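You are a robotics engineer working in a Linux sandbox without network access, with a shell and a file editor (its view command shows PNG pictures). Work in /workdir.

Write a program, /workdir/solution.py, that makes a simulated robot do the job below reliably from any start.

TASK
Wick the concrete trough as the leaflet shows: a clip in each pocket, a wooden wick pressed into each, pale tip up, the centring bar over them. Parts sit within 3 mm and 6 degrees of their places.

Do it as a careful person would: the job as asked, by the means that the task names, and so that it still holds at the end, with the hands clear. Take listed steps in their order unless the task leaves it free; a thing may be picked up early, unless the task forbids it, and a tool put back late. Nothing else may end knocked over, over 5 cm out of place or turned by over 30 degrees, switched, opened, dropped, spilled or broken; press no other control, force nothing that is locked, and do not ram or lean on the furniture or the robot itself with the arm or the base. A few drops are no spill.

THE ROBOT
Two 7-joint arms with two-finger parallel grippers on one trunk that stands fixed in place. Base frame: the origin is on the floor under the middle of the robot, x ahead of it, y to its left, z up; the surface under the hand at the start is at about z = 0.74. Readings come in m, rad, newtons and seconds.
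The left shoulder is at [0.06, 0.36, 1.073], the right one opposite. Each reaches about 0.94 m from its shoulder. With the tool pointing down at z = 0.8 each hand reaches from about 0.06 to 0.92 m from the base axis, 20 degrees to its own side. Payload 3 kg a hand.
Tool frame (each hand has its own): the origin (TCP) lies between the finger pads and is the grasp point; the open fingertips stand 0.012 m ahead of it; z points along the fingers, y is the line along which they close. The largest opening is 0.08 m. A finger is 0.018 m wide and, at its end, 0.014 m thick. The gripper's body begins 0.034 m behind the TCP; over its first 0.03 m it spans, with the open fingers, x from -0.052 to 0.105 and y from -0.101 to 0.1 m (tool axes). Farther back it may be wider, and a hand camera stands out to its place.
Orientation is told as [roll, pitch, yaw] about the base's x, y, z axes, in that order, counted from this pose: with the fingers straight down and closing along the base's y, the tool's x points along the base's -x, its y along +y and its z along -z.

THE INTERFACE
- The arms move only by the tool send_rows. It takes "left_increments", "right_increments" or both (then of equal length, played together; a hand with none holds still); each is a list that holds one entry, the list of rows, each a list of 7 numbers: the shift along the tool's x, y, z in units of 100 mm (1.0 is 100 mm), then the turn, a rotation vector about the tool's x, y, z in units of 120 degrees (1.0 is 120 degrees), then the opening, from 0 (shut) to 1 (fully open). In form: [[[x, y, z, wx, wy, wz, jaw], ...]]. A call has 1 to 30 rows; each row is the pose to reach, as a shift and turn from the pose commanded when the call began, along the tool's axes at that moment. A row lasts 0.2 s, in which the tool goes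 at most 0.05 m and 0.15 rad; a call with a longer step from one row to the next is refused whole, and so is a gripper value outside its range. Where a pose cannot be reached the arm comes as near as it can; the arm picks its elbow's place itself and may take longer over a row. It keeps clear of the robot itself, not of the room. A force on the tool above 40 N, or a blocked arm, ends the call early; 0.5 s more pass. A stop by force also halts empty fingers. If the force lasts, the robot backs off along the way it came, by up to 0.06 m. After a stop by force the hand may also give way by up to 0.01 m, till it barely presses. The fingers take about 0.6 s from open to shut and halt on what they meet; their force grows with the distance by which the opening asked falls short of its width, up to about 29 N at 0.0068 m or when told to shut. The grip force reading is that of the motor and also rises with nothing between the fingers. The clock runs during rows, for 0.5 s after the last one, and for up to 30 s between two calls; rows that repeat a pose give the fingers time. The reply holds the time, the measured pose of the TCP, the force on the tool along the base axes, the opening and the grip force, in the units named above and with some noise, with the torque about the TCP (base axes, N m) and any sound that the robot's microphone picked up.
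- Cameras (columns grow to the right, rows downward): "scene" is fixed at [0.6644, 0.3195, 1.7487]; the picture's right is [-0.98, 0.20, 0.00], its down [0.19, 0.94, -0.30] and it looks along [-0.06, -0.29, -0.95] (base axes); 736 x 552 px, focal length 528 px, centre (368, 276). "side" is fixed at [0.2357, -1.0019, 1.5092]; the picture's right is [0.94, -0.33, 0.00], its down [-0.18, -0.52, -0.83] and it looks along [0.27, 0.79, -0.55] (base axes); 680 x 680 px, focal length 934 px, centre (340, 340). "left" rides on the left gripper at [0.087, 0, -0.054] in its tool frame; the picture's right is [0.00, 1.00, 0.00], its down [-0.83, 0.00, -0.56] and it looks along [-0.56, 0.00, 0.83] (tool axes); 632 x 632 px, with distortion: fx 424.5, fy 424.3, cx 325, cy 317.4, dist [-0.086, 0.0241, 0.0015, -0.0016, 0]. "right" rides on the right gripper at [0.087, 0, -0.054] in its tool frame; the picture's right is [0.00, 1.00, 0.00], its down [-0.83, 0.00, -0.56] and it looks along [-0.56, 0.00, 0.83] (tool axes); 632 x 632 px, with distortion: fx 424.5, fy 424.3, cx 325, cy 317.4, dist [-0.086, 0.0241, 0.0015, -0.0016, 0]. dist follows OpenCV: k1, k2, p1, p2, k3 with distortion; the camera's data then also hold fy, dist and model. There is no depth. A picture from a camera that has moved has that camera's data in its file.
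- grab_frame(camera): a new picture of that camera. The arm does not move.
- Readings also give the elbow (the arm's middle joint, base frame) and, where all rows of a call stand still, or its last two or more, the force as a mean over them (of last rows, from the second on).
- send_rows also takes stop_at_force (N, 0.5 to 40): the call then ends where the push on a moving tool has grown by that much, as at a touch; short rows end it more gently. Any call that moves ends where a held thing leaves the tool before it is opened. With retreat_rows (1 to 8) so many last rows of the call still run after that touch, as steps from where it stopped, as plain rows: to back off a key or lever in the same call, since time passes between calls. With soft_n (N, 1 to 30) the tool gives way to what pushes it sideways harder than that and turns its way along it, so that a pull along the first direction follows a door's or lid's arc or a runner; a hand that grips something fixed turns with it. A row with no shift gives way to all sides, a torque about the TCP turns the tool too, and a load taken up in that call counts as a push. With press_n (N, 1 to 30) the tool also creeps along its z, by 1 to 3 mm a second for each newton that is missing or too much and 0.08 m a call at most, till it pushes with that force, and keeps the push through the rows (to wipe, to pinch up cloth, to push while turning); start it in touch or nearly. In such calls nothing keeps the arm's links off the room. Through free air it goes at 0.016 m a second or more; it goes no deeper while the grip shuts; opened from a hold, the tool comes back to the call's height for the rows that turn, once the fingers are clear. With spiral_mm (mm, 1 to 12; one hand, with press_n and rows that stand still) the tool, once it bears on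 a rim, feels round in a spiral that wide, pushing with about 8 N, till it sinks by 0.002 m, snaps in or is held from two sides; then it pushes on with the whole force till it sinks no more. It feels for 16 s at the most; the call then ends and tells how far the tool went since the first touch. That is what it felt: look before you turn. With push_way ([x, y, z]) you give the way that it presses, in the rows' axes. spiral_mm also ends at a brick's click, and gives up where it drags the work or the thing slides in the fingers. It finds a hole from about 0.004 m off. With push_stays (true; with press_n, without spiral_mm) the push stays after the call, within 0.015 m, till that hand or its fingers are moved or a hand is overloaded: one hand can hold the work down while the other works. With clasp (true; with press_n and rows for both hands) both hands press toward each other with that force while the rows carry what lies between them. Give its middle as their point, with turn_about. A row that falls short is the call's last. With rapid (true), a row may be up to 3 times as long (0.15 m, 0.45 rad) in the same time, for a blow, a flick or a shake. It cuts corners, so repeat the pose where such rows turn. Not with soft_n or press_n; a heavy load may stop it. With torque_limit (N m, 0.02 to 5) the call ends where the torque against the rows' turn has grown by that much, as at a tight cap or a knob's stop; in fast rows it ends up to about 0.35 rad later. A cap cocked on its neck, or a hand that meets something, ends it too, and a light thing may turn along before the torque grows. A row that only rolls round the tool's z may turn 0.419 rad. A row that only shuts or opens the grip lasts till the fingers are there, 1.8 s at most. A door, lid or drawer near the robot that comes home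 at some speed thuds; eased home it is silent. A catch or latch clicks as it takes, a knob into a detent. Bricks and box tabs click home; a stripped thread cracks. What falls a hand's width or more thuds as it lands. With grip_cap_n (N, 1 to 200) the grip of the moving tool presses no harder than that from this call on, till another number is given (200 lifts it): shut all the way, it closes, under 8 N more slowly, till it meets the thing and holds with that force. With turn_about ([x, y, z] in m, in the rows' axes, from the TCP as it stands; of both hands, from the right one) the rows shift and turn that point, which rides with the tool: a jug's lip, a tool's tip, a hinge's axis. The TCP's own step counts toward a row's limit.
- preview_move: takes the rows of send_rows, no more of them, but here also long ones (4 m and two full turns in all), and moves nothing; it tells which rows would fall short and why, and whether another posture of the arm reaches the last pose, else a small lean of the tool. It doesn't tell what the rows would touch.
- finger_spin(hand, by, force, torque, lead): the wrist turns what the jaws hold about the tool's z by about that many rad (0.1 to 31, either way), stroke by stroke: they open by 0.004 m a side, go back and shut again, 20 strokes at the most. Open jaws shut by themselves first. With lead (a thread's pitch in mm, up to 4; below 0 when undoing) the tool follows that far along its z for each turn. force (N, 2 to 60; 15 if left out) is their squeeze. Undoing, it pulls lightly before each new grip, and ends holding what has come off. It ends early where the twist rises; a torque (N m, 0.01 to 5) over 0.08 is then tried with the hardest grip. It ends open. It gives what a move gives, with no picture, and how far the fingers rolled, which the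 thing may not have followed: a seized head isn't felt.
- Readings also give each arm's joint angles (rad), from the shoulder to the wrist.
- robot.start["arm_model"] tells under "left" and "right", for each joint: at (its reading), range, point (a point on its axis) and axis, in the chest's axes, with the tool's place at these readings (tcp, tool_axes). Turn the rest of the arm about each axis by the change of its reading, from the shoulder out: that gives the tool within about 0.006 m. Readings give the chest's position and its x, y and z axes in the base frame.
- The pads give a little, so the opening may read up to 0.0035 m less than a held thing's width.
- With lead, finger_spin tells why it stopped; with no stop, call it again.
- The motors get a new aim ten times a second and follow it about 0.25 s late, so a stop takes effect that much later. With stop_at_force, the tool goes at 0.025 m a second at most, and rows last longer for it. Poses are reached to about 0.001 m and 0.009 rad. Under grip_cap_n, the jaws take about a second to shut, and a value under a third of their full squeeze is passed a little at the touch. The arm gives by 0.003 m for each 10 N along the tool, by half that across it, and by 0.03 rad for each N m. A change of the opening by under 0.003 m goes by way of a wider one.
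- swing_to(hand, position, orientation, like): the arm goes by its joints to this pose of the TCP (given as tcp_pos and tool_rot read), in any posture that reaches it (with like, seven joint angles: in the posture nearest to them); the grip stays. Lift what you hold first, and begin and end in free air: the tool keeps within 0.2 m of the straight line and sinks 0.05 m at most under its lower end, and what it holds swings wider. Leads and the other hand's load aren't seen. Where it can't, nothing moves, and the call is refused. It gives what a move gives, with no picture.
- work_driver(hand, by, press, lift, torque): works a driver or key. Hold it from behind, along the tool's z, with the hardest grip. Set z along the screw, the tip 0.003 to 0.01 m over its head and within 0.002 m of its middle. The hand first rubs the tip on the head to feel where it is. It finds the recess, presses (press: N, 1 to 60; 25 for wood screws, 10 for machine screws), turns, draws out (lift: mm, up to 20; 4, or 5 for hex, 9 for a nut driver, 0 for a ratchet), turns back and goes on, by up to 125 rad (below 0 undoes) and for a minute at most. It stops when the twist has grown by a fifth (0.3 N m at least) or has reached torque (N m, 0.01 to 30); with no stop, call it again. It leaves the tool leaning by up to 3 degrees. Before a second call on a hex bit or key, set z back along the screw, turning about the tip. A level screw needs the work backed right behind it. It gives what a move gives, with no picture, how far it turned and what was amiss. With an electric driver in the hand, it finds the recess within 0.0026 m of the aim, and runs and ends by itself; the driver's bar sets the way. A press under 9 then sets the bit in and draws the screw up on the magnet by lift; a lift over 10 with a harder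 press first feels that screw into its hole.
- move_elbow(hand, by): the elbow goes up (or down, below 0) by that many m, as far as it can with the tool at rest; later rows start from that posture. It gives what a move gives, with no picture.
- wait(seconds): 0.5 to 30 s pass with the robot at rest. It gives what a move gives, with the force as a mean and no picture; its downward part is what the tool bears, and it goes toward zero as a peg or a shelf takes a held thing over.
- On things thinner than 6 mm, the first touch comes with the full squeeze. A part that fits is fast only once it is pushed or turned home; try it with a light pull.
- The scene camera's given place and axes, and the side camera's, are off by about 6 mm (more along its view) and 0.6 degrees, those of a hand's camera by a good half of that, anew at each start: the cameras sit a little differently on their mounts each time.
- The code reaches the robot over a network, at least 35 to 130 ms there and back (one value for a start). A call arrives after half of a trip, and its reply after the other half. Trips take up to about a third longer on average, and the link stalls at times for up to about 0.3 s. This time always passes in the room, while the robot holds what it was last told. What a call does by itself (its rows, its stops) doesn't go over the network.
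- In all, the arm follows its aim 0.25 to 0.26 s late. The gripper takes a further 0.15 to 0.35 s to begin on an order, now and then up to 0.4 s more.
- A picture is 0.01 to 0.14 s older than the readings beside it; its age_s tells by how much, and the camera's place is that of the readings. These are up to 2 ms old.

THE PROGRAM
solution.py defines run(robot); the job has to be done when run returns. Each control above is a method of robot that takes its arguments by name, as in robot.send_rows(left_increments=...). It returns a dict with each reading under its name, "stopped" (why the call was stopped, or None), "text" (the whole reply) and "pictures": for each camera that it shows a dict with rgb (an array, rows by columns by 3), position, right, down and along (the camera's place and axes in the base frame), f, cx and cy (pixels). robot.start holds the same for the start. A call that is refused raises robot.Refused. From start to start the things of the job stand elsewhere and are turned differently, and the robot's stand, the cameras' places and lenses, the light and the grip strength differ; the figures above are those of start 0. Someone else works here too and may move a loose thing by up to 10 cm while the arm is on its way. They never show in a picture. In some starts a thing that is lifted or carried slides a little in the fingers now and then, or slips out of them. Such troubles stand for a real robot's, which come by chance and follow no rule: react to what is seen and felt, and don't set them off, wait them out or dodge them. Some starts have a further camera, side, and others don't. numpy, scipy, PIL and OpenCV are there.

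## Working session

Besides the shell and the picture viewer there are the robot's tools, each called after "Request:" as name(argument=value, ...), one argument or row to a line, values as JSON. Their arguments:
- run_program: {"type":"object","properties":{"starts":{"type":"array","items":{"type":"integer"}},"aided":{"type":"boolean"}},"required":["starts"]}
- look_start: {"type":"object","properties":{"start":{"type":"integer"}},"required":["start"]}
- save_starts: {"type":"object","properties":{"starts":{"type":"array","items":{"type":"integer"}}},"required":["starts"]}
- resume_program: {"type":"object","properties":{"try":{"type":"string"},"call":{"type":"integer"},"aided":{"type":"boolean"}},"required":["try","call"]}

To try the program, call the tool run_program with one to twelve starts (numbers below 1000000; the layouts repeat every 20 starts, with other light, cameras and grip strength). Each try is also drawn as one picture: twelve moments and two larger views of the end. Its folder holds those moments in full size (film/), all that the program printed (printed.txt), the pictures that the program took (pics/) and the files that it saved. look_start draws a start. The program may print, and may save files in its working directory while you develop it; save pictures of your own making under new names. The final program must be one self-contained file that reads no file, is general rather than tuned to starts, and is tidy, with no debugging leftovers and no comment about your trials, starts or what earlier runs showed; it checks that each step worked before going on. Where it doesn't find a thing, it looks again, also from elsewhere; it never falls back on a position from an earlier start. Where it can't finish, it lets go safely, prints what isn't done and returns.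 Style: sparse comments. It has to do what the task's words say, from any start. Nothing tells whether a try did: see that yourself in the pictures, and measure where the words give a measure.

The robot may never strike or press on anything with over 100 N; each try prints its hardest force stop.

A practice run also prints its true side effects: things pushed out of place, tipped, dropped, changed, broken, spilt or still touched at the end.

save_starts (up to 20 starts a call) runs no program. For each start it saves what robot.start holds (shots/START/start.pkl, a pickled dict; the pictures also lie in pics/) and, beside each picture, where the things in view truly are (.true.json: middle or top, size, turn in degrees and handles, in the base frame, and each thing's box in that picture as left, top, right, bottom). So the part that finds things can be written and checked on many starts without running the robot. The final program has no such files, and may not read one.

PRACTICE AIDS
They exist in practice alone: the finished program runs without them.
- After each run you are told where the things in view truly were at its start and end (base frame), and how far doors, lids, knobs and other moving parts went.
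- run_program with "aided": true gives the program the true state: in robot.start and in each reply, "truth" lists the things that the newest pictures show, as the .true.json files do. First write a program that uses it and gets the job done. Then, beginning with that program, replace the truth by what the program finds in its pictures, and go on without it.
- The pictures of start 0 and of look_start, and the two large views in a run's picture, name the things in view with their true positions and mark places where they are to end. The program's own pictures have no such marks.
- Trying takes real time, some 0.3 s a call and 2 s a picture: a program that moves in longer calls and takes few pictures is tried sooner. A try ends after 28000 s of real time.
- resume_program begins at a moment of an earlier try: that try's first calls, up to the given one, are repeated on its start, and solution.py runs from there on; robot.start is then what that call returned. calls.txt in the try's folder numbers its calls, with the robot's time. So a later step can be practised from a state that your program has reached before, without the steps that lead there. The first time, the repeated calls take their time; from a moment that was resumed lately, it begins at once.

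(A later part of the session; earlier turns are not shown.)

```bash
cd /workdir && wc -l src/*.py dbg.py && cat src/a_geometry.py src/b_shapes.py src/c_view.py
```

```text
  202 src/a_geometry.py
   69 src/b_shapes.py
  185 src/c_view.py
  136 src/d_find.py
  127 src/e_arm.py
  102 src/f_bench.py
   49 src/g_grasp.py
  284 src/h_job.py
   65 dbg.py
 1219 total
"""Wick the concrete trough: a clip in each pocket, a wick pressed into each clip, the centring bar on top.

Parts are found by colour and measured by fitting their edges in the hand cameras, whose mounts are first
calibrated on the trough. Poses are 4 x 4 matrices in metres; shapes are written in millimetres.
"""
from collections import namedtuple
from itertools import product

import cv2
import numpy as np
from scipy import ndimage
from scipy.optimize import least_squares
from scipy.spatial.transform import Rotation

MM = 1e-3
DEG = np.pi / 180
TABLE = 0.74
UP = np.array([0.0, 0.0, 1.0])
SIDES = (-1, 1)
WORK_AREA = (0.2, 1.1, -0.75, 0.75)


class Setback(Exception):
    """A step did not work and may be tried again."""


class Slip(Setback):
    """The fingers have lost their load."""


# ---------------------------------------------------------------- geometry

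def pose(position=(0, 0, 0), turn=(0, 0, 0)):
    out = np.eye(4)
    out[:3, :3] = turn if np.ndim(turn) == 2 else cv2.Rodrigues(np.array(turn, float))[0]
    out[:3, 3] = position
    return out


def inv(a):
    return pose(-a[:3, :3].T @ a[:3, 3], a[:3, :3].T)


def apply(a, points):
    return np.asarray(points) @ a[:3, :3].T + a[:3, 3]


def shifted(a, by):
    return pose(a[:3, 3] + by, a[:3, :3])


def rotvec(a):
    return Rotation.from_matrix(a[:3, :3]).as_rotvec()


def norm(v):
    return np.linalg.norm(v, axis=-1)


def unit(v):
    return v / (norm(v)[..., None] + 1e-12)


def distance(a, b):
    return norm(a[:3, 3] - b[:3, 3])


def heading(v):
    return np.arctan2(v[1], v[0])


def lean(a):
    return np.arccos(np.clip(a[2, 2], -1, 1))


def wrap(angle, middle=0.0):
    return (angle - middle + np.pi) % (2 * np.pi) - np.pi + middle


def on_table(x, y, yaw=0.0):
    return pose((x, y, TABLE), (0, 0, yaw))


def levelled(a):
    return on_table(a[0, 3], a[1, 3], heading(a[:3, 0]))


HALF_TURN = pose(turn=(0, 0, np.pi))
TOOL_DOWN = pose(turn=(0, np.pi, 0))
CAMERA = pose((0.0868, 0, -0.0536), (0, -0.5963, 0)) @ pose(turn=(0, 0, np.pi / 2))


def tool_pose(position, yaw=0.0, tilt=(0, 0, 0)):
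    return pose(position, tilt) @ pose(turn=(0, 0, yaw)) @ TOOL_DOWN


def yaw_and_tilt(tool):
    back = -tool[:3, 2]
    tilt = unit(np.cross(UP, back)) * np.arccos(np.clip(back[2], -1, 1))
    return heading(-(pose(turn=-tilt) @ tool)[:3, 0]), tilt


class Boxes:
    """A solid made of oriented boxes."""

    def __init__(self, frames=(), halves=()):
        self.frames = np.reshape(frames, (-1, 4, 4))
        self.halves = np.reshape(halves, (-1, 3))

    def __add__(self, other):
        return Boxes(np.concatenate([self.frames, other.frames]), np.concatenate([self.halves, other.halves]))

    def at(self, place):
        return Boxes(place @ self.frames, self.halves)

    def grown(self, by):
        return Boxes(self.frames, self.halves + by)

    def corners(self):
        signs = np.array(list(product(SIDES, repeat=3)))
        return [apply(frame, signs * half) for frame, half in zip(self.frames, self.halves)]

    def lowest(self):
        return (self.frames[:, 2, 3] - (np.abs(self.frames[:, 2, :3]) * self.halves).sum(1)).min()

    def local(self, points):
        return (np.reshape(points, (1, -1, 3)) - self.frames[:, None, :3, 3]) @ self.frames[:, :3, :3]

    def contain(self, points):
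        return (np.abs(self.local(points)) < self.halves[:, None]).all(2).any(0)

    def hide(self, points, eye):
        start = self.local(eye)
        way = self.local(points) - start + 1e-12
        a, b = (-self.halves[:, None] - start) / way, (self.halves[:, None] - start) / way
        enter, leave = np.minimum(a, b).max(2), np.maximum(a, b).min(2)
        return ((enter < leave) & (enter < 1) & (enter > 0)).any(0)

    def gap(self, other):
        """Least separation from another solid by the separating axis test; below 0 they overlap."""
        n, m = len(self.halves), len(other.halves)
        if not n or not m:
            return np.inf
        a = np.broadcast_to(self.frames[:, None, :3, :3].swapaxes(2, 3), (n, m, 3, 3))
        b = np.broadcast_to(other.frames[None, :, :3, :3].swapaxes(2, 3), (n, m, 3, 3))
        crossed = np.cross(a[:, :, :, None], b[:, :, None]).reshape(n, m, 9, 3)
        axes = np.concatenate([a, b, unit(crossed + 1e-7 * UP)], 2)
        between = other.frames[None, :, :3, 3] - self.frames[:, None, :3, 3]
        apart = np.abs((axes * between[:, :, None]).sum(3))
        apart -= (np.abs(axes @ a.swapaxes(2, 3)) * self.halves[:, None, None]).sum(3)
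        apart -= (np.abs(axes @ b.swapaxes(2, 3)) * other.halves[None, :, None]).sum(3)
        return apart.max(2).min()


def span(extent):
    return sorted(extent) if np.ndim(extent) else (-extent, extent)


def box(x, y, z):
    """Each extent is a (from, to) pair or a half width."""
    ends = np.array([span(x), span(y), span(z)]) * MM
    return Boxes(pose(ends.mean(1)), (ends[:, 1] - ends[:, 0]) / 2)


def union(solids):
    return sum(solids, Boxes())


def line(a, b, count, inset=0.0, shade=0):
    """Edge samples: a point, a direction and the brighter side (1 right, -1 left, 0 either)."""
    a, b = np.array(a) * MM, np.array(b) * MM
    way = unit(b - a)
    points = np.linspace(a + way * inset * MM, b - way * inset * MM, 2 * count + 1)[1::2]
    return np.hstack([points, np.tile([*way, shade], (count, 1))])


def ring(x, y, z, along, across, inset=0.0, inside=0):
    x, y, shades = span(x), span(y), (inside, -inside)
    return np.vstack([line((x[0], v, z), (x[1], v, z), along, inset, -shade) for v, shade in zip(y, shades)]
                     + [line((u, y[0], z), (u, y[1], z), across, inset, shade) for u, shade in zip(x, shades)])


def posts(x, y, z, count):
    return np.vstack([line((u, v, z[0]), (u, v, z[1]), count) for u in span(x) for v in span(y)])


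def fingers(opening):
    half = opening / 2 / MM
    return union(box(8.8, (s * half, s * (half + 13.4)), (-6, 11.5))
                 + box(10, (s * (half + 6), s * (half + 20)), (-15, -6))
                 + box(10.5, (s * (half + 10), s * (half + 26)), (-36, -15)) for s in SIDES)


HAND_BODY = (box(21, 103, (-125, -34)) + box((-53, -20), 18, (-83, -45)) + box(45, 45, (-290, -92))
             + box(30, (0, 95), (-155, -110)) + box((20, 85), 7, (-100, -68))
             + box(15, 14, (-28, 0)).at(CAMERA))


def hand_solid(tool, opening):
    return (HAND_BODY + fingers(opening)).at(tool)


# ---------------------------------------------------------------- the parts

UNSEEN, MAT, GREY, WOOD, BROWN = range(5)


class Shape:
    """A part's solid and edges. The origin is the middle of its foot, with x along it and z up."""

    def __init__(self, name, colour, solid, edges, patch=None):
        self.name, self.colour, self.solid, self.edges = name, colour, solid, np.vstack(edges)
        self.patch = patch
        corners = np.vstack(solid.corners())
        self.middle = (corners.max(0) + corners.min(0)) / 2


PITCH, BLOCK_PITCH = 62, 50
RIM, FLOOR, POCKET_FLOOR = 46, 12.85, 7.3
CLIP_BASE, CLIP_TOP = 5, 22
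WICK_PALE, WICK_TOP = 59, 66
BAR_UNDER, BAR_TOP = 9, 17
SLOT_FLOOR, BLOCK_TOP = 8, 26
PLACES = (-1, 0, 1)

TROUGH = Shape(
    'trough', GREY,
    box(107, 43, (0, FLOOR)) + union(box(103, (s * 37.1, s * 45.9), (0, RIM))
                                     + box((s * 101.1, s * 109.9), 40, (0, RIM)) for s in SIDES),
    [ring(109.87, 45.87, RIM, 30, 12, 10), ring(101.15, 37.1, RIM, 30, 12, 6)]
    + [ring((k * PITCH - 13.64, k * PITCH + 13.64), 9.62, FLOOR, 5, 4, 1) for k in PLACES],
    patch=box(110, 46, (RIM, RIM)))
BLOCK = Shape(
    'wick block', WOOD, box(80, 30, (0, BLOCK_TOP)),
    [ring(80, 30, BLOCK_TOP, 30, 14), ring(80, 30, 0, 10, 4)],
    patch=box(80, 30, (BLOCK_TOP, BLOCK_TOP)))
BAR = Shape(
    'centring bar', WOOD,
    box(120.8, 14, (BAR_UNDER, BAR_TOP)) + union(box((s * 111, s * 120.8), 14, (0, 10)) for s in SIDES),
    [ring(120.8, 14, BAR_TOP, 60, 8), ring(120.8, 14, BAR_UNDER, 20, 0, 11), ring(120.8, 14, 0, 0, 4)]
    + [ring((k * PITCH - 12, k * PITCH + 12), 1.8, BAR_TOP, 10, 4, 0.8, -1) for k in PLACES],
    patch=box(121, 14, (BAR_TOP, BAR_TOP)))
WICK = Shape(
    'wick', BROWN, box(9.5, 0.8, (0, WICK_TOP)),
    [posts(9.5, 0.8, (0, WICK_TOP), 22)] + [ring(9.5, 0.8, z, 8, 2, 0.7) for z in (0, WICK_PALE, WICK_TOP)])
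CLIP = Shape(
    'clip', GREY, box(13, 9, (0, CLIP_BASE)) + box(12, 2.8, (CLIP_BASE - 1, CLIP_TOP)),
    [ring(12.8, 8.8, 0.3, 8, 6, 1), ring(12.9, 8.9, CLIP_BASE - 0.3, 12, 9, 1), posts(12.7, 8.7, (1, 4), 2),
     ring(12, 2.7, CLIP_BASE, 6, 0), ring(12, 3.6, CLIP_TOP, 12, 0)]
    + [line((x, s * 2.7, CLIP_BASE), (x, s * 3.6, CLIP_TOP), 7) for x in (-12, 12) for s in SIDES])
HELD_CLIP = Shape(
    'clip', GREY, box(1, 1, (1, 2)),
    [line((-12.8, -7, 0.3), (-12.8, 7, 0.3), 10), line((-11.3, -0.6, 19.9), (-11.3, 0.6, 19.9), 3, 0, -1)]
    + [edge for s in SIDES for edge in (
        line((-12, s * 9, 1.2), (-12, s * 9, 3.8), 4), line((-12, s * 2.6, 5), (-12, s * 3.67, 22), 10, 1, s),
        line((-12, s * 0.9, 17.8), (-12, s * 2.72, 22), 5, 0.8), line((12, s * 1.8, 19.9), (12, s * 2.72, 22), 4, 0.3),
        line((-5, s * 0.9, 17.8), (10, s * 0.9, 17.8), 8, 0, -s))])
LEAFLET = Shape(
    'leaflet', GREY,
    box(210, (0, 10), (-3, 302)).at(pose((0, -0.095, 0.003), (-29.2 * DEG, 0, 0))) + box(210, (-45, 97), (0, 85))
    + box(210, (10, 85), (0, 185)),
    [line((-210, -95, 3), (210, -95, 3), 50), line((-210, 52, 266), (210, 52, 266), 20)]
    + [line((x, -95, 3), (x, 52, 266), 30) for x in (-210, 210)],
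    patch=box(210, (-96, -46), (0, 0)))
SEAT_HEIGHT = {CLIP: POCKET_FLOOR, WICK: POCKET_FLOOR + CLIP_BASE, BAR: RIM - BAR_UNDER}


def block_seat(block, k):
    return block @ pose((k * BLOCK_PITCH * MM, 0, SLOT_FLOOR * MM))


# ---------------------------------------------------------------- pictures

class View:
    """One picture with its camera. Hand cameras share their arm's calibrated mount."""

    def __init__(self, picture, arm=None):
        self.rgb = np.asarray(picture['rgb'], np.float32)
        axes = np.column_stack([picture['right'], picture['down'], picture['along']])
        self.given = pose(picture['position'], Rotation.from_matrix(axes).as_matrix())
        self.focal = np.array([picture['f'], picture.get('fy', picture['f'])])
        self.centre = np.array([picture['cx'], picture['cy']])
        self.lens = np.array(picture.get('dist', np.zeros(5)), float)
        self.size = np.array(self.rgb.shape[1::-1])
        self.arm = arm
        self.tool = self.given @ inv(CAMERA)
        self.fingers = fingers(arm.width).at(self.tool) if arm else Boxes()
        self.load = arm.load.solid.at(self.tool @ arm.in_hand) if arm and arm.load else Boxes()
        self.tones = cv2.GaussianBlur(self.rgb, (0, 0), 0.7) + 12
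        red, green, blue = cv2.split(np.log(cv2.GaussianBlur(self.rgb, (0, 0), 0.9) + 4))
        tint = np.dstack([red - green, red - blue])
        self.mat_tint = arm.mat_tint if arm else None
        if self.mat_tint is None:
            greenish = (green - red > 0.12) & (2 * green - red - blue > 0.25)
            self.mat_tint = np.median(tint[greenish], 0) if greenish.any() else np.array([-0.25, -0.1])
        self.redness, warmth = cv2.split((tint - self.mat_tint).astype(np.float32))
        self.colour = np.select([self.redness < 0.11, self.redness > 0.72, warmth > 0.45], [MAT, BROWN, WOOD], GREY)

    @property
    def camera(self):
        return self.given @ self.arm.mount if self.arm else self.given

    def project(self, points, camera=None):
        local = apply(inv(self.camera if camera is None else camera), points)
        depth = np.maximum(local[..., 2], 1e-3)
        x, y = np.clip(local[..., 0] / depth, -9, 9), np.clip(local[..., 1] / depth, -9, 9)
        k1, k2, p1, p2 = self.lens[:4]
        r = np.minimum(x * x + y * y, 2)
        radial = 1 + r * (k1 + r * k2)
        bent = np.stack([x * radial + 2 * p1 * x * y + p2 * (r + 2 * x * x),
                         y * radial + 2 * p2 * x * y + p1 * (r + 2 * y * y)], -1)
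        return bent * self.focal + self.centre

    def to_plane(self, pixels, z):
        bent = (np.reshape(pixels, (-1, 1, 2)) - self.centre) / self.focal
        flat = cv2.undistortPoints(bent, np.eye(3), self.lens)[:, 0]
        rays = np.column_stack([flat, np.ones(len(flat))]) @ self.camera[:3, :3].T
        return self.camera[:3, 3] + rays * (z - self.camera[2, 3]) / np.minimum(rays[:, 2:], -1e-3)

    def frames(self, pixels, border=4):
        return ((pixels > border) & (pixels < self.size - 1 - border)).all(-1)

    def sees(self, points, cover=Boxes()):
        hidden = (self.fingers + cover).hide(points, self.camera[:3, 3])
        return self.frames(self.project(points)) & ~hidden

    def colours(self, cover=Boxes()):
        return np.where(self.outline(self.fingers.grown(4 * MM) + cover), UNSEEN, self.colour)

    def colour_at(self, points, cover=Boxes()):
        pixels = self.project(points)
        index = np.clip(np.rint(pixels), 0, self.size - 1).astype(int)
        return np.where(self.frames(pixels, 0), self.colours(cover)[index[..., 1], index[..., 0]], UNSEEN)

    def scale_at(self, point):
        return self.focal[0] / max(apply(inv(self.camera), point)[2], 0.05)

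    def grain(self, blur):
        """Edge strength and direction at each pixel, as a vector at twice the angle of the edge's normal."""
        down, right = np.gradient(np.log(self.tones), axis=(0, 1))
        field = np.dstack([(right ** 2 - down ** 2).sum(2), (2 * right * down).sum(2)])
        return cv2.GaussianBlur(field / (norm(field)[..., None] + 0.006), (0, 0), max(blur, 0.5))

    def outline(self, solid):
        mask = np.zeros(self.colour.shape, np.uint8)
        for corners in solid.corners():
            points = np.linspace(corners[:, None], corners[None], 5).reshape(-1, 3)
            points = points[apply(inv(self.camera), points)[:, 2] > 0.02]
            if len(points):
                cv2.fillConvexPoly(mask, cv2.convexHull(np.rint(self.project(points)).astype(np.int32)), 1)
        return mask > 0

    def trace(self, edges, place):
        """Pixels and picture normals of edge samples."""
        pixels = self.project(apply(place, edges[:, :3]))
        along = unit(self.project(apply(place, edges[:, :3] + edges[:, 3:6] * 1e-4)) - pixels)
        return pixels, along[:, ::-1] * (-1, 1)

    def nearest_edges(self, edges, place, reach):
        """Offsets along the normals to the best edge within reach, and whether there is one."""
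        pixels, normals = self.trace(edges, place)
        steps = np.arange(-reach - 1, reach + 1.1, 0.5)
        profile = sample(self.tones, pixels[:, None] + steps[:, None] * normals[:, None], cv2.INTER_CUBIC)
        change = (profile[:, 2:] - profile[:, :-2]) / profile.mean((1, 2), keepdims=True)
        slope = norm(change) * (change.sum(2) * edges[:, 6:] >= 0)
        before, here, after = slope[:, :-2], slope[:, 1:-1], slope[:, 2:]
        steps = steps[2:-2]
        peaks = (here >= before) & (here > after) & (here > 0.04)
        merit = peaks * np.sqrt(np.minimum(here, 0.3)) * np.exp(-0.7 * (steps / reach) ** 2)
        best = np.arange(len(pixels)), merit.argmax(1)
        bend = np.minimum(before[best] - 2 * here[best] + after[best], -1e-6)
        return steps[best[1]] + np.clip(0.25 * (before[best] - after[best]) / bend, -0.5, 0.5), merit[best] > 0


def sample(image, pixels, method=cv2.INTER_LINEAR):
    return cv2.remap(image, pixels.astype(np.float32), None, method, borderMode=cv2.BORDER_REPLICATE)


def nudge(step):
    return pose(step[:3], step[3:])


def slack(x, y, z, roll, pitch, yaw):
    """How far a fit may stray from its guess, in mm and degrees along the part's own axes."""
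    return np.array([x * MM, y * MM, z * MM, roll * DEG, pitch * DEG, yaw * DEG])


STANDING = slack(20, 20, 1, 0.1, 0.1, 10)
ANYHOW = slack(20, 20, 20, 20, 20, 20)
MOUNT_SLACK = slack(4, 4, 4, 0.4, 0.4, 0.4)


def visible_edges(shape, place, view, cover):
    solid = shape.solid.grown(-0.25 * MM).at(place) + cover
    return shape.edges[view.sees(apply(place, shape.edges[:, :3]), solid)]


def fit(shape, guess, views, freedom=STANDING, reaches=(12, 8, 5, 3, 2, 2), cover=Boxes(), calibrate=None):
    """Move a shape until its edges lie on the pictures' edges; with calibrate, that arm's mount moves too."""
    place = guess
    spread = np.concatenate([freedom, MOUNT_SLACK]) if calibrate else freedom
    probes = [nudge(step) for step in np.eye(6) * 1e-5]
    for reach in reaches:
        slopes, misses = [np.zeros((0, len(spread)))], [np.zeros(0)]
        for view in views:
            edges = visible_edges(shape, place, view, cover)
            if not len(edges):
                continue
            pixels, normals = view.trace(edges, place)
            offsets, found = view.nearest_edges(edges, place, reach)
            moved = [view.project(apply(place @ probe, edges[:, :3])) for probe in probes]
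            if calibrate:
                moved += [view.project(apply(place, edges[:, :3]), view.camera @ probe) for probe in probes]
            slopes.append((((np.array(moved) - pixels) * normals).sum(2).T / 1e-5)[found])
            misses.append(offsets[found])
        slope, miss = np.vstack(slopes) * spread, np.concatenate(misses)
        strays = [inv(guess) @ place] + ([calibrate.mount] if calibrate else [])
        strayed = np.concatenate([np.r_[stray[:3, 3], rotvec(stray)] for stray in strays]) / spread
        step = np.zeros(len(spread))
        for scale in np.geomspace(reach, max(0.35, reach / 6), 6):
            weighted = slope.T / (1 + ((miss - slope @ step) / scale) ** 2) / max(1, reach / 2) ** 2
            step = np.linalg.solve(weighted @ slope + np.eye(len(step)), weighted @ miss - strayed)
        step *= spread
        place = place @ nudge(step[:6])
        if calibrate:
            calibrate.mount = calibrate.mount @ nudge(step[6:])
    return place


def support(shape, place, views, cover=Boxes(), within=1.0, least=0.1):
    """The share of visible edges that the pictures show, lengthwise or crosswise, whichever is less."""
    hits, total = np.zeros(2), np.zeros(2)
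    for view in views:
        edges = visible_edges(shape, place, view, cover)
        if len(edges):
            offsets, found = view.nearest_edges(edges, place, np.ceil(2 * within))
            hits += np.bincount(edges[:, 3] > 0.5, found & (np.abs(offsets) < within), 2)
            total += np.bincount(edges[:, 3] > 0.5, None, 2)
    return (hits / np.maximum(total, least * np.bincount(shape.edges[:, 3] > 0.5))).min()


def calibrate_mount(arm, shape, views, places):
    """Find the camera's mount that brings the places seen from several sides together; return that place."""
    points = shape.edges[::8, :3]
    seen = [view.project(apply(place, points)) for view, place in zip(views, places)]
    spread = np.r_[STANDING, MOUNT_SLACK]

    def misses(x):
        place, mount = places[0] @ nudge((x * spread)[:6]), nudge((x * spread)[6:])
        return np.r_[x, np.ravel([v.project(apply(place, points), v.given @ mount) for v in views] - np.array(seen))]

    best = least_squares(misses, np.zeros(12)).x * spread
    arm.mount = nudge(best[6:])
    return fit(shape, places[0] @ nudge(best[:6]), views, reaches=(6, 4, 3, 2, 2), calibrate=arm)
```

```bash
cd /workdir && cat src/d_find.py src/e_arm.py src/f_bench.py
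```

```text
# ---------------------------------------------------------------- finding things

CELL = 0.004


def grid(z, cell=CELL):
    x, y = np.meshgrid(np.arange(*WORK_AREA[:2], cell), np.arange(*WORK_AREA[2:], cell), indexing='ij')
    return np.dstack([x, y, np.full_like(x, z)])


def rough_places(shape, views, cover, count=4):
    """Places where the shape's patch of colour stands out from the mat in a plan made from all views."""
    points = grid(TABLE + shape.patch.frames[0, 2, 3])
    seen = np.array([view.colour_at(points, cover) for view in views])
    bare = (seen == MAT).any(0).astype(np.float32)
    alike = (seen == shape.colour).any(0) * (1 - bare)
    inner_merit = np.where((seen == UNSEEN).all(0), np.float32(0.5), alike)
    half = shape.patch.halves[0, :2]
    size = int(norm(half + 0.016) / CELL)
    offsets = np.moveaxis(np.mgrid[-size:size + 1, -size:size + 1], 0, 2) * CELL
    yaws = np.arange(-180, 0, 3) * DEG
    merits = []
    for yaw in yaws:
        beyond = (np.abs(offsets @ on_table(0, 0, yaw)[:2, :2]) - half).max(2)
        inside, around = beyond < 0, (beyond > 0.003) & (beyond < 0.016)
        merits.append(cv2.filter2D(inner_merit, -1, inside / inside.sum())
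                      + 0.7 * cv2.filter2D(bare, -1, around / around.sum()))
    best, yaw = np.max(merits, 0), yaws[np.argmax(merits, 0)]
    for _ in range(count):
        peak = np.unravel_index(best.argmax(), best.shape)
        yield on_table(*points[peak][:2], yaw[peak]) @ pose(-shape.patch.frames[0, :3, 3] * (1, 1, 0))
        best[norm(points - points[peak]) < 0.05] = 0


def edge_merit(shape, place, view, grain, cover, shifts=np.zeros((1, 3))):
    edges = visible_edges(shape, place, view, cover)
    if not len(edges):
        return np.zeros(len(shifts))
    u, v = view.trace(edges, place)[1].T
    found = sample(grain, view.project(apply(place, edges[:, :3]) + shifts[:, None]))
    return (found[..., 0] @ (u * u - v * v) + found[..., 1] @ (2 * u * v)) / np.sqrt(len(edges) * len(shape.edges))


def best_fit(shape, guesses, views, freedom, cover=Boxes(), reaches=(4, 3, 2, 2)):
    grains = [view.grain(0.8) for view in views]

    def merit(place):
        return (np.mean([edge_merit(shape, place, view, grain, cover) for view, grain in zip(views, grains)])
                + 0.3 * support(shape, place, views, cover, 0.7))

    return max((fit(shape, guess, views, freedom, reaches, cover) for guess in guesses), key=merit)


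def match(shape, guesses, views, span, step, freedom=STANDING, cover=Boxes(), count=6):
    """Slide the guesses about on the level and fit those that lie best on the pictures' edges."""
    steps = np.arange(-span, span + step / 2, step)
    shifts = np.array(list(product(steps, steps, [0])))
    pixels = [step * view.scale_at(guesses[0][:3, 3]) for view in views]
    grains = [view.grain(0.4 * size) for view, size in zip(views, pixels)]
    merit = np.array([sum(edge_merit(shape, guess, view, grain, cover, shifts) for view, grain in zip(views, grains))
                      for guess in guesses]).reshape(-1, len(steps), len(steps))
    peaks = np.where(merit == ndimage.maximum_filter(merit, 3), merit, -np.inf).ravel()
    likely = [shifted(guesses[i // len(shifts)], shifts[i % len(shifts)])
              for i in np.argsort(-peaks)[:count] if np.isfinite(peaks[i])]
    return best_fit(shape, likely, views, freedom, cover, np.geomspace(max(3, *pixels), 2, 4).round())


def turned(place, most, step):
    return [place @ pose(turn=(0, 0, yaw * DEG)) for yaw in np.arange(-most, most + step / 2, step)]


def resting(shape, attitude, point):
    """The shape in that attitude with its middle over a point, lying at the level of the point."""
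    middle = apply(attitude, shape.middle)
    return shifted(attitude, point - (middle[0], middle[1], apply(attitude, shape.edges[:, :3])[:, 2].min()))


def find_large(shape, views, cover=Boxes()):
    for rough in rough_places(shape, views, cover):
        view = max(views, key=lambda v: len(visible_edges(shape, rough, v, cover)) * v.scale_at(rough[:3, 3]) ** 0.3)
        place = match(shape, turned(rough, 6, 1.5), [view], 0.042, 0.003, slack(20, 20, 3, 0.3, 0.3, 10), cover)
        if support(shape, place, [view], cover, 1.5, 0.4) > 0.55:
            return place
    return None


def find_clip(views, point, span, cover=Boxes()):
    lies = [((0, 0, 0), 180), ((109 * DEG, 0, 0), 360), ((0, 94 * DEG, 0), 360)]
    guesses = [resting(CLIP, pose(turn=(0, 0, yaw * DEG)) @ pose(turn=tilt), point)
               for tilt, sweep in lies for yaw in range(0, sweep, 12)]
    return match(CLIP, guesses, views, span, 0.002, slack(5, 5, 1, 2, 2, 10), cover, 12)


def find_standing_wick(seat, views, cover):
    leans = [seat @ pose(turn=(roll * DEG, 0, 0)) for roll in np.arange(-3, 3.1, 0.75)]
    return best_fit(WICK, leans, views, slack(1, 0.5, 0.5, 2, 1, 1), cover)


def wick_shows(place, view, cover):
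    """Whether the picture is brown where the wick's body should be."""
    body = apply(place, np.array(list(product((-6, 0, 6), [0], range(22, 56, 4)))) * MM)
    seen = view.colour_at(body)[view.sees(body, cover)]
    return len(seen) > 5 and (seen == BROWN).mean() > 0.5


def find_stores(views, cover):
    """Columns over the carton and the candles: no view shows the mat there, and something above looks like wood."""
    cell = 0.015
    ground = grid(TABLE, cell)
    seen = np.array([view.colour_at(ground, cover) for view in views])
    above = np.array([view.colour_at(ground + 0.087 * UP, cover) for view in views])
    wooden = ndimage.binary_opening(((above == WOOD).sum(0) > 1) & ~(above == MAT).any(0), np.ones((2, 2)))
    taken = ndimage.binary_dilation(wooden, iterations=3) & ~ndimage.binary_opening((seen == MAT).any(0))
    columns = Boxes()
    for part in ndimage.find_objects(ndimage.label(taken, [[0, 1, 0]] * 3)[0]):
        low, high = ground[part].min((0, 1)), ground[part].max((0, 1)) + 0.145 * UP
        columns += Boxes(pose((low + high) / 2), (high - low + cell) / 2)
    return columns


def islands(view, cover):
    """Small things with mat around them, each as its likely shape and the point of the table under it."""
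    colours = view.colours(cover)
    labels, count = ndimage.label(ndimage.binary_closing(colours > MAT, iterations=2))
    for number in range(1, count + 1):
        inside = labels == number
        pixels = np.argwhere(inside)[:, ::-1]
        point = view.to_plane(pixels.mean(0), TABLE + 0.007)[0] - 0.007 * UP
        area = len(pixels) / (view.scale_at(point) * MM) ** 2
        within = WORK_AREA[0] < point[0] < WORK_AREA[1] and WORK_AREA[2] < point[1] < WORK_AREA[3]
        steep = unit(view.camera[:3, 3] - point)[2] > 0.55
        if 120 < area < 2200 and within and steep and view.frames(pixels, 2).all():
            if (colours[ndimage.binary_dilation(inside, iterations=4) & ~inside] == MAT).mean() > 0.5:
                yield WICK if (colours[inside] >= WOOD).mean() > 0.3 else CLIP, point


# ---------------------------------------------------------------- the arms

OPEN = 0.08
RELEASE = 0.008
LONGEST_STRETCH = 0.708


class Arm:
    """One hand. Its pose is kept in the frame of its camera's places, which is steadier than the readings."""

    def __init__(self, robot, side):
        self.robot, self.side = robot, side
        self.sign = 1 if side == 'left' else -1
        self.shoulder = np.add(robot.start['chest position'], robot.start['arm_model'][side]['point'][0])
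        self.mount, self.calibrated, self.mat_tint = np.eye(4), False, None
        self.offset, self.twist = np.zeros(3), np.eye(4)
        self.reply = robot.start
        self.opening = OPEN
        self.load, self.in_hand = None, None
        self.mat_tint = self.adopt(robot.start['pictures'][side]).mat_tint
        self.aim = self.tool
        self.rest = tool_pose((0.4, self.sign * 0.62, 1.1), -self.sign * 0.7)

    @property
    def width(self):
        return self.reply[self.side + '_grip_width']

    @property
    def force(self):
        return np.array(self.reply[self.side + '_force'])

    @property
    def reading(self):
        turn = Rotation.from_euler('xyz', self.reply[self.side + '_tool_rot']).as_matrix()
        return pose(self.reply[self.side + '_tcp_pos'], turn) @ TOOL_DOWN

    @property
    def tool(self):
        return shifted(self.reading, self.offset) @ self.twist

    @property
    def held(self):
        return self.tool @ self.in_hand

    def solid(self, tool):
        hand = hand_solid(tool, max(self.opening, self.width))
        return hand + self.load.solid.at(tool @ self.in_hand) if self.load else hand

    def adopt(self, picture):
        view = View(picture, self)
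        self.offset = view.tool[:3, 3] - self.reading[:3, 3]
        self.twist = pose(turn=(inv(self.reading) @ view.tool)[:3, :3])
        return view

    def look(self):
        return self.adopt(self.robot.grab_frame(camera=self.side)['pictures'][self.side])

    def yaw(self, tool):
        """The tool's yaw, unwound to the range of the wrist."""
        return wrap(yaw_and_tilt(tool)[0], self.easy_yaw(tool[:3, 3]))

    def easy_yaw(self, position):
        return heading(position - self.shoulder) - self.sign * 45 * DEG

    def strain(self, tool):
        """How awkward a pose is for the arm; infinite where it is out of reach."""
        back = tool[:3, 3] - 0.207 * tool[:3, 2] - self.shoulder
        along = back @ tool[:3, 2]
        stretch = np.hypot(along, norm(back - along * tool[:3, 2]) - 0.088)
        wound = abs(self.yaw(tool) - self.easy_yaw(tool[:3, 3]))
        if not 0.24 < stretch < LONGEST_STRETCH or wound > 150 * DEG:
            return np.inf
        return (max(0, stretch - 0.66, 0.3 - stretch) / 0.03) ** 2 + (wound / (110 * DEG)) ** 4

    def between(self, a, b, step, turn):
        """Poses from a to b, turning the way that the wrist allows."""
        first, last = (np.r_[p[:3, 3], self.yaw(p), yaw_and_tilt(p)[1]] for p in (a, b))
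        change = last - first
        count = int(max(norm(change[:3]) / step, (abs(change[3]) + norm(change[4:])) / turn)) + 1
        return [tool_pose(v[:3], v[3], v[4:]) for v in np.linspace(first, last, count + 1)[1:]]

    def rows(self, poses):
        steps = [inv(self.aim) @ p for p in poses]
        rows = [np.r_[s[:3, 3] * 10, rotvec(s) / (120 * DEG), self.opening / OPEN].tolist() for s in steps]
        return {self.side + '_increments': [rows]}

    def play(self, poses, **options):
        """Send one call and tell whether the hand got to its end."""
        self.reply = self.robot.send_rows(**self.rows(poses), **options)
        arrived = (not self.reply['stopped'] and distance(self.tool, poses[-1]) < 0.006
                   and norm(rotvec(inv(poses[-1]) @ self.tool)) < 0.05)
        self.aim = self.tool if self.reply['stopped'] else poses[-1]
        if self.load and self.width < 0.6 * MM:
            raise Slip(f'the {self.load.name} slipped out of the fingers')
        return arrived

    def follow(self, waypoints):
        step, turn = (0.035, 0.13) if self.load else (0.042, 0.135)
        poses = [p for a, b in zip([self.aim] + waypoints, waypoints) if not np.allclose(a, b)
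                 for p in self.between(a, b, step, turn) + [b]] + waypoints[-1:]
        for chunk in np.array_split(np.array(poses), (len(poses) - 1) // 22 + 1):
            if not self.play(chunk):
                raise Setback(f'the {self.side} arm did not get there')

    def can_follow(self, waypoints):
        poses = [p for a, b in zip([self.aim] + waypoints, waypoints) for p in self.between(a, b, 0.4, 1.0)]
        return 'fall short' not in self.robot.preview_move(**self.rows(poses[:30]))['text']

    def set_jaws(self, opening, **options):
        self.opening = opening
        for _ in range(3):
            self.play([self.aim] * 3, **options)
            if opening == 0 or abs(self.width - opening) < 1.5 * MM:
                break

    def feel(self, goal, force, step=0.005):
        """Go straight towards a pose and tell whether a push of that force ended the move."""
        poses = self.between(self.aim, goal, max(step, distance(self.aim, goal) / 27), 0.1) + [goal]
        return not self.play(poses, stop_at_force=force)

    def ease_to(self, goal, force=5, step=0.005):
        """A short move near things. Slow moves end close to their aim, so they also show where that really is."""
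        if self.feel(goal, force, step):
            raise Setback(f'the {self.side} hand touched something on its way')
        self.aim = shifted(self.aim, 0.25 * (self.tool - self.aim)[:3, 3])


# ---------------------------------------------------------------- the bench

TRAVEL_HEIGHT = TABLE + 0.092


class Bench:
    """What is known to stand where. Parts in the trough are kept in its frame, by the number of their pocket."""

    def __init__(self):
        self.places = {}
        self.moved = set()
        self.stores = Boxes()
        self.loose = []
        self.stock = set(PLACES)
        self.clips, self.wicks = set(), {}
        self.barred = False

    def parts(self):
        yield from self.places.items()
        if BLOCK in self.places:
            yield from ((WICK, block_seat(self.places[BLOCK], k)) for k in self.stock)
        if TROUGH in self.places:
            yield from ((CLIP, self.seat(CLIP, k)) for k in self.clips)
            yield from ((WICK, self.seat(WICK, k)) for k in self.wicks)
            if self.barred:
                yield BAR, self.seat(BAR, 0)

    def seat(self, shape, k):
        return self.places[TROUGH] @ pose((k * PITCH * MM, 0, SEAT_HEIGHT[shape] * MM))

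    def solid(self, apart_from=None, place=None):
        """Everything on the table, apart from the given shape at the given place."""
        def other(shape, point, within):
            return shape is not apart_from or norm((point - apply(place, shape.middle))[:2]) > within

        return (self.stores + union(shape.solid.at(at) for shape, at in self.parts() if other(shape, at[:3, 3], 0.03))
                + union(box(14, 14, (0, 22 if shape is CLIP else 2)).at(pose(point))
                        for shape, point in self.loose if other(shape, point, 0.018)))

    def cover(self, apart_from=None, place=None):
        """What may hide a thing in a picture."""
        return union(shape.solid.at(at).grown(-0.3 * MM) for shape, at in self.parts()
                     if shape is not apart_from or distance(at, place) > 0.03)

    def notice(self, view):
        """Note the large things that have gone from their places, and the small ones lying about."""
        for shape, place in self.places.items():
            spread = np.array(list(product(np.linspace(-1, 1, 13), (-1, 0, 1), [0])))
            seen = view.colour_at(apply(place @ shape.patch.frames[0], spread * (shape.patch.halves[0] - 0.014)))
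            if (seen == MAT).sum() > max(2, 0.15 * (seen != UNSEEN).sum()):
                self.moved.add(shape)
        found = list(islands(view, (self.cover() + self.stores + view.load).grown(0.005)))
        around = np.array(list(product((-0.008, 0, 0.008), (-0.008, 0, 0.008), [0.005])))
        self.loose = found + [(shape, point) for shape, point in self.loose
                              if (view.colour_at(point + around) != MAT).mean() > 0.2
                              and all(norm(point - new) > 0.02 for _, new in found)]

    def raised(self, arm, tool, extra=0.0):
        return shifted(tool, UP * max(0, TRAVEL_HEIGHT + extra - arm.solid(tool).lowest()))

    def route(self, arm, goal):
        """Waypoints up, turned, across and down that stay clear of everything known."""
        things = self.solid()

        def room(tool):
            return arm.solid(tool).gap(things) if np.isfinite(arm.strain(tool)) else -np.inf

        def drawn_in(tool, by):
            return shifted(tool, by * unit((arm.shoulder - tool[:3, 3]) * (1, 1, 0)))

        start, end = self.raised(arm, arm.aim), self.raised(arm, goal)
        needed = min(0.02, max(room(start) - 0.002, 0.002), max(room(end) - 0.002, 0.002))
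        for extra, pull, share in product((0, 0.07, 0.2), (0, 0.06, 0.15), (0, 0.5, 1)):
            a, b = (drawn_in(self.raised(arm, tool, extra), pull) for tool in (start, end))
            height = max(a[2, 3], b[2, 3]) if arm.load else 0
            turning = np.maximum(a[:3, 3] + share * (b[:3, 3] - a[:3, 3]), (-np.inf, -np.inf, height))
            middle = [pose(turning, a[:3, :3]), pose(turning, b[:3, :3])] if arm.load or share else []
            way = [start, a, *middle, b, end]
            if all(room(p) > needed for u, v in zip(way, way[1:]) if not np.allclose(u, v)
                   for p in arm.between(u, v, 0.03, 0.2)):
                return way + [goal]
        raise Setback(f'no clear way for the {arm.side} hand')

    def vantage(self, arm, point, span, yaws=None, nod=0.0):
        """An easy pose from which the hand's camera sees a point from about that far, with one of those yaws."""
        outward = unit(np.cross(point - arm.shoulder, UP))
        sight = np.array([-np.sin(24 * DEG), 0, np.cos(24 * DEG)])
        options = []
        for yaw, slant, extra in product(np.arange(-np.pi, np.pi, 0.3) if yaws is None else yaws,
                                         (0, 0.2, 0.4, 0.6), (0, 0.04, 0.1, 0.2)):
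            turn = tool_pose((0, 0, 0), yaw, slant * outward) @ pose(turn=(0, nod, 0))
            tool = shifted(turn, point - apply(turn, CAMERA[:3, 3] + (span + extra) * sight))
            options.append((arm.strain(tool) + 0.3 * abs(arm.yaw(tool) - arm.yaw(arm.tool)) + 3 * slant + 20 * extra,
                            tool))
        things = self.solid()
        for _, tool in sorted(options, key=lambda option: option[0]):
            tool = self.raised(arm, tool)
            if np.isfinite(arm.strain(tool)) and arm.solid(tool).gap(things) > 0.012:
                return tool
        raise Setback(f'the {arm.side} hand cannot get a view there')
```

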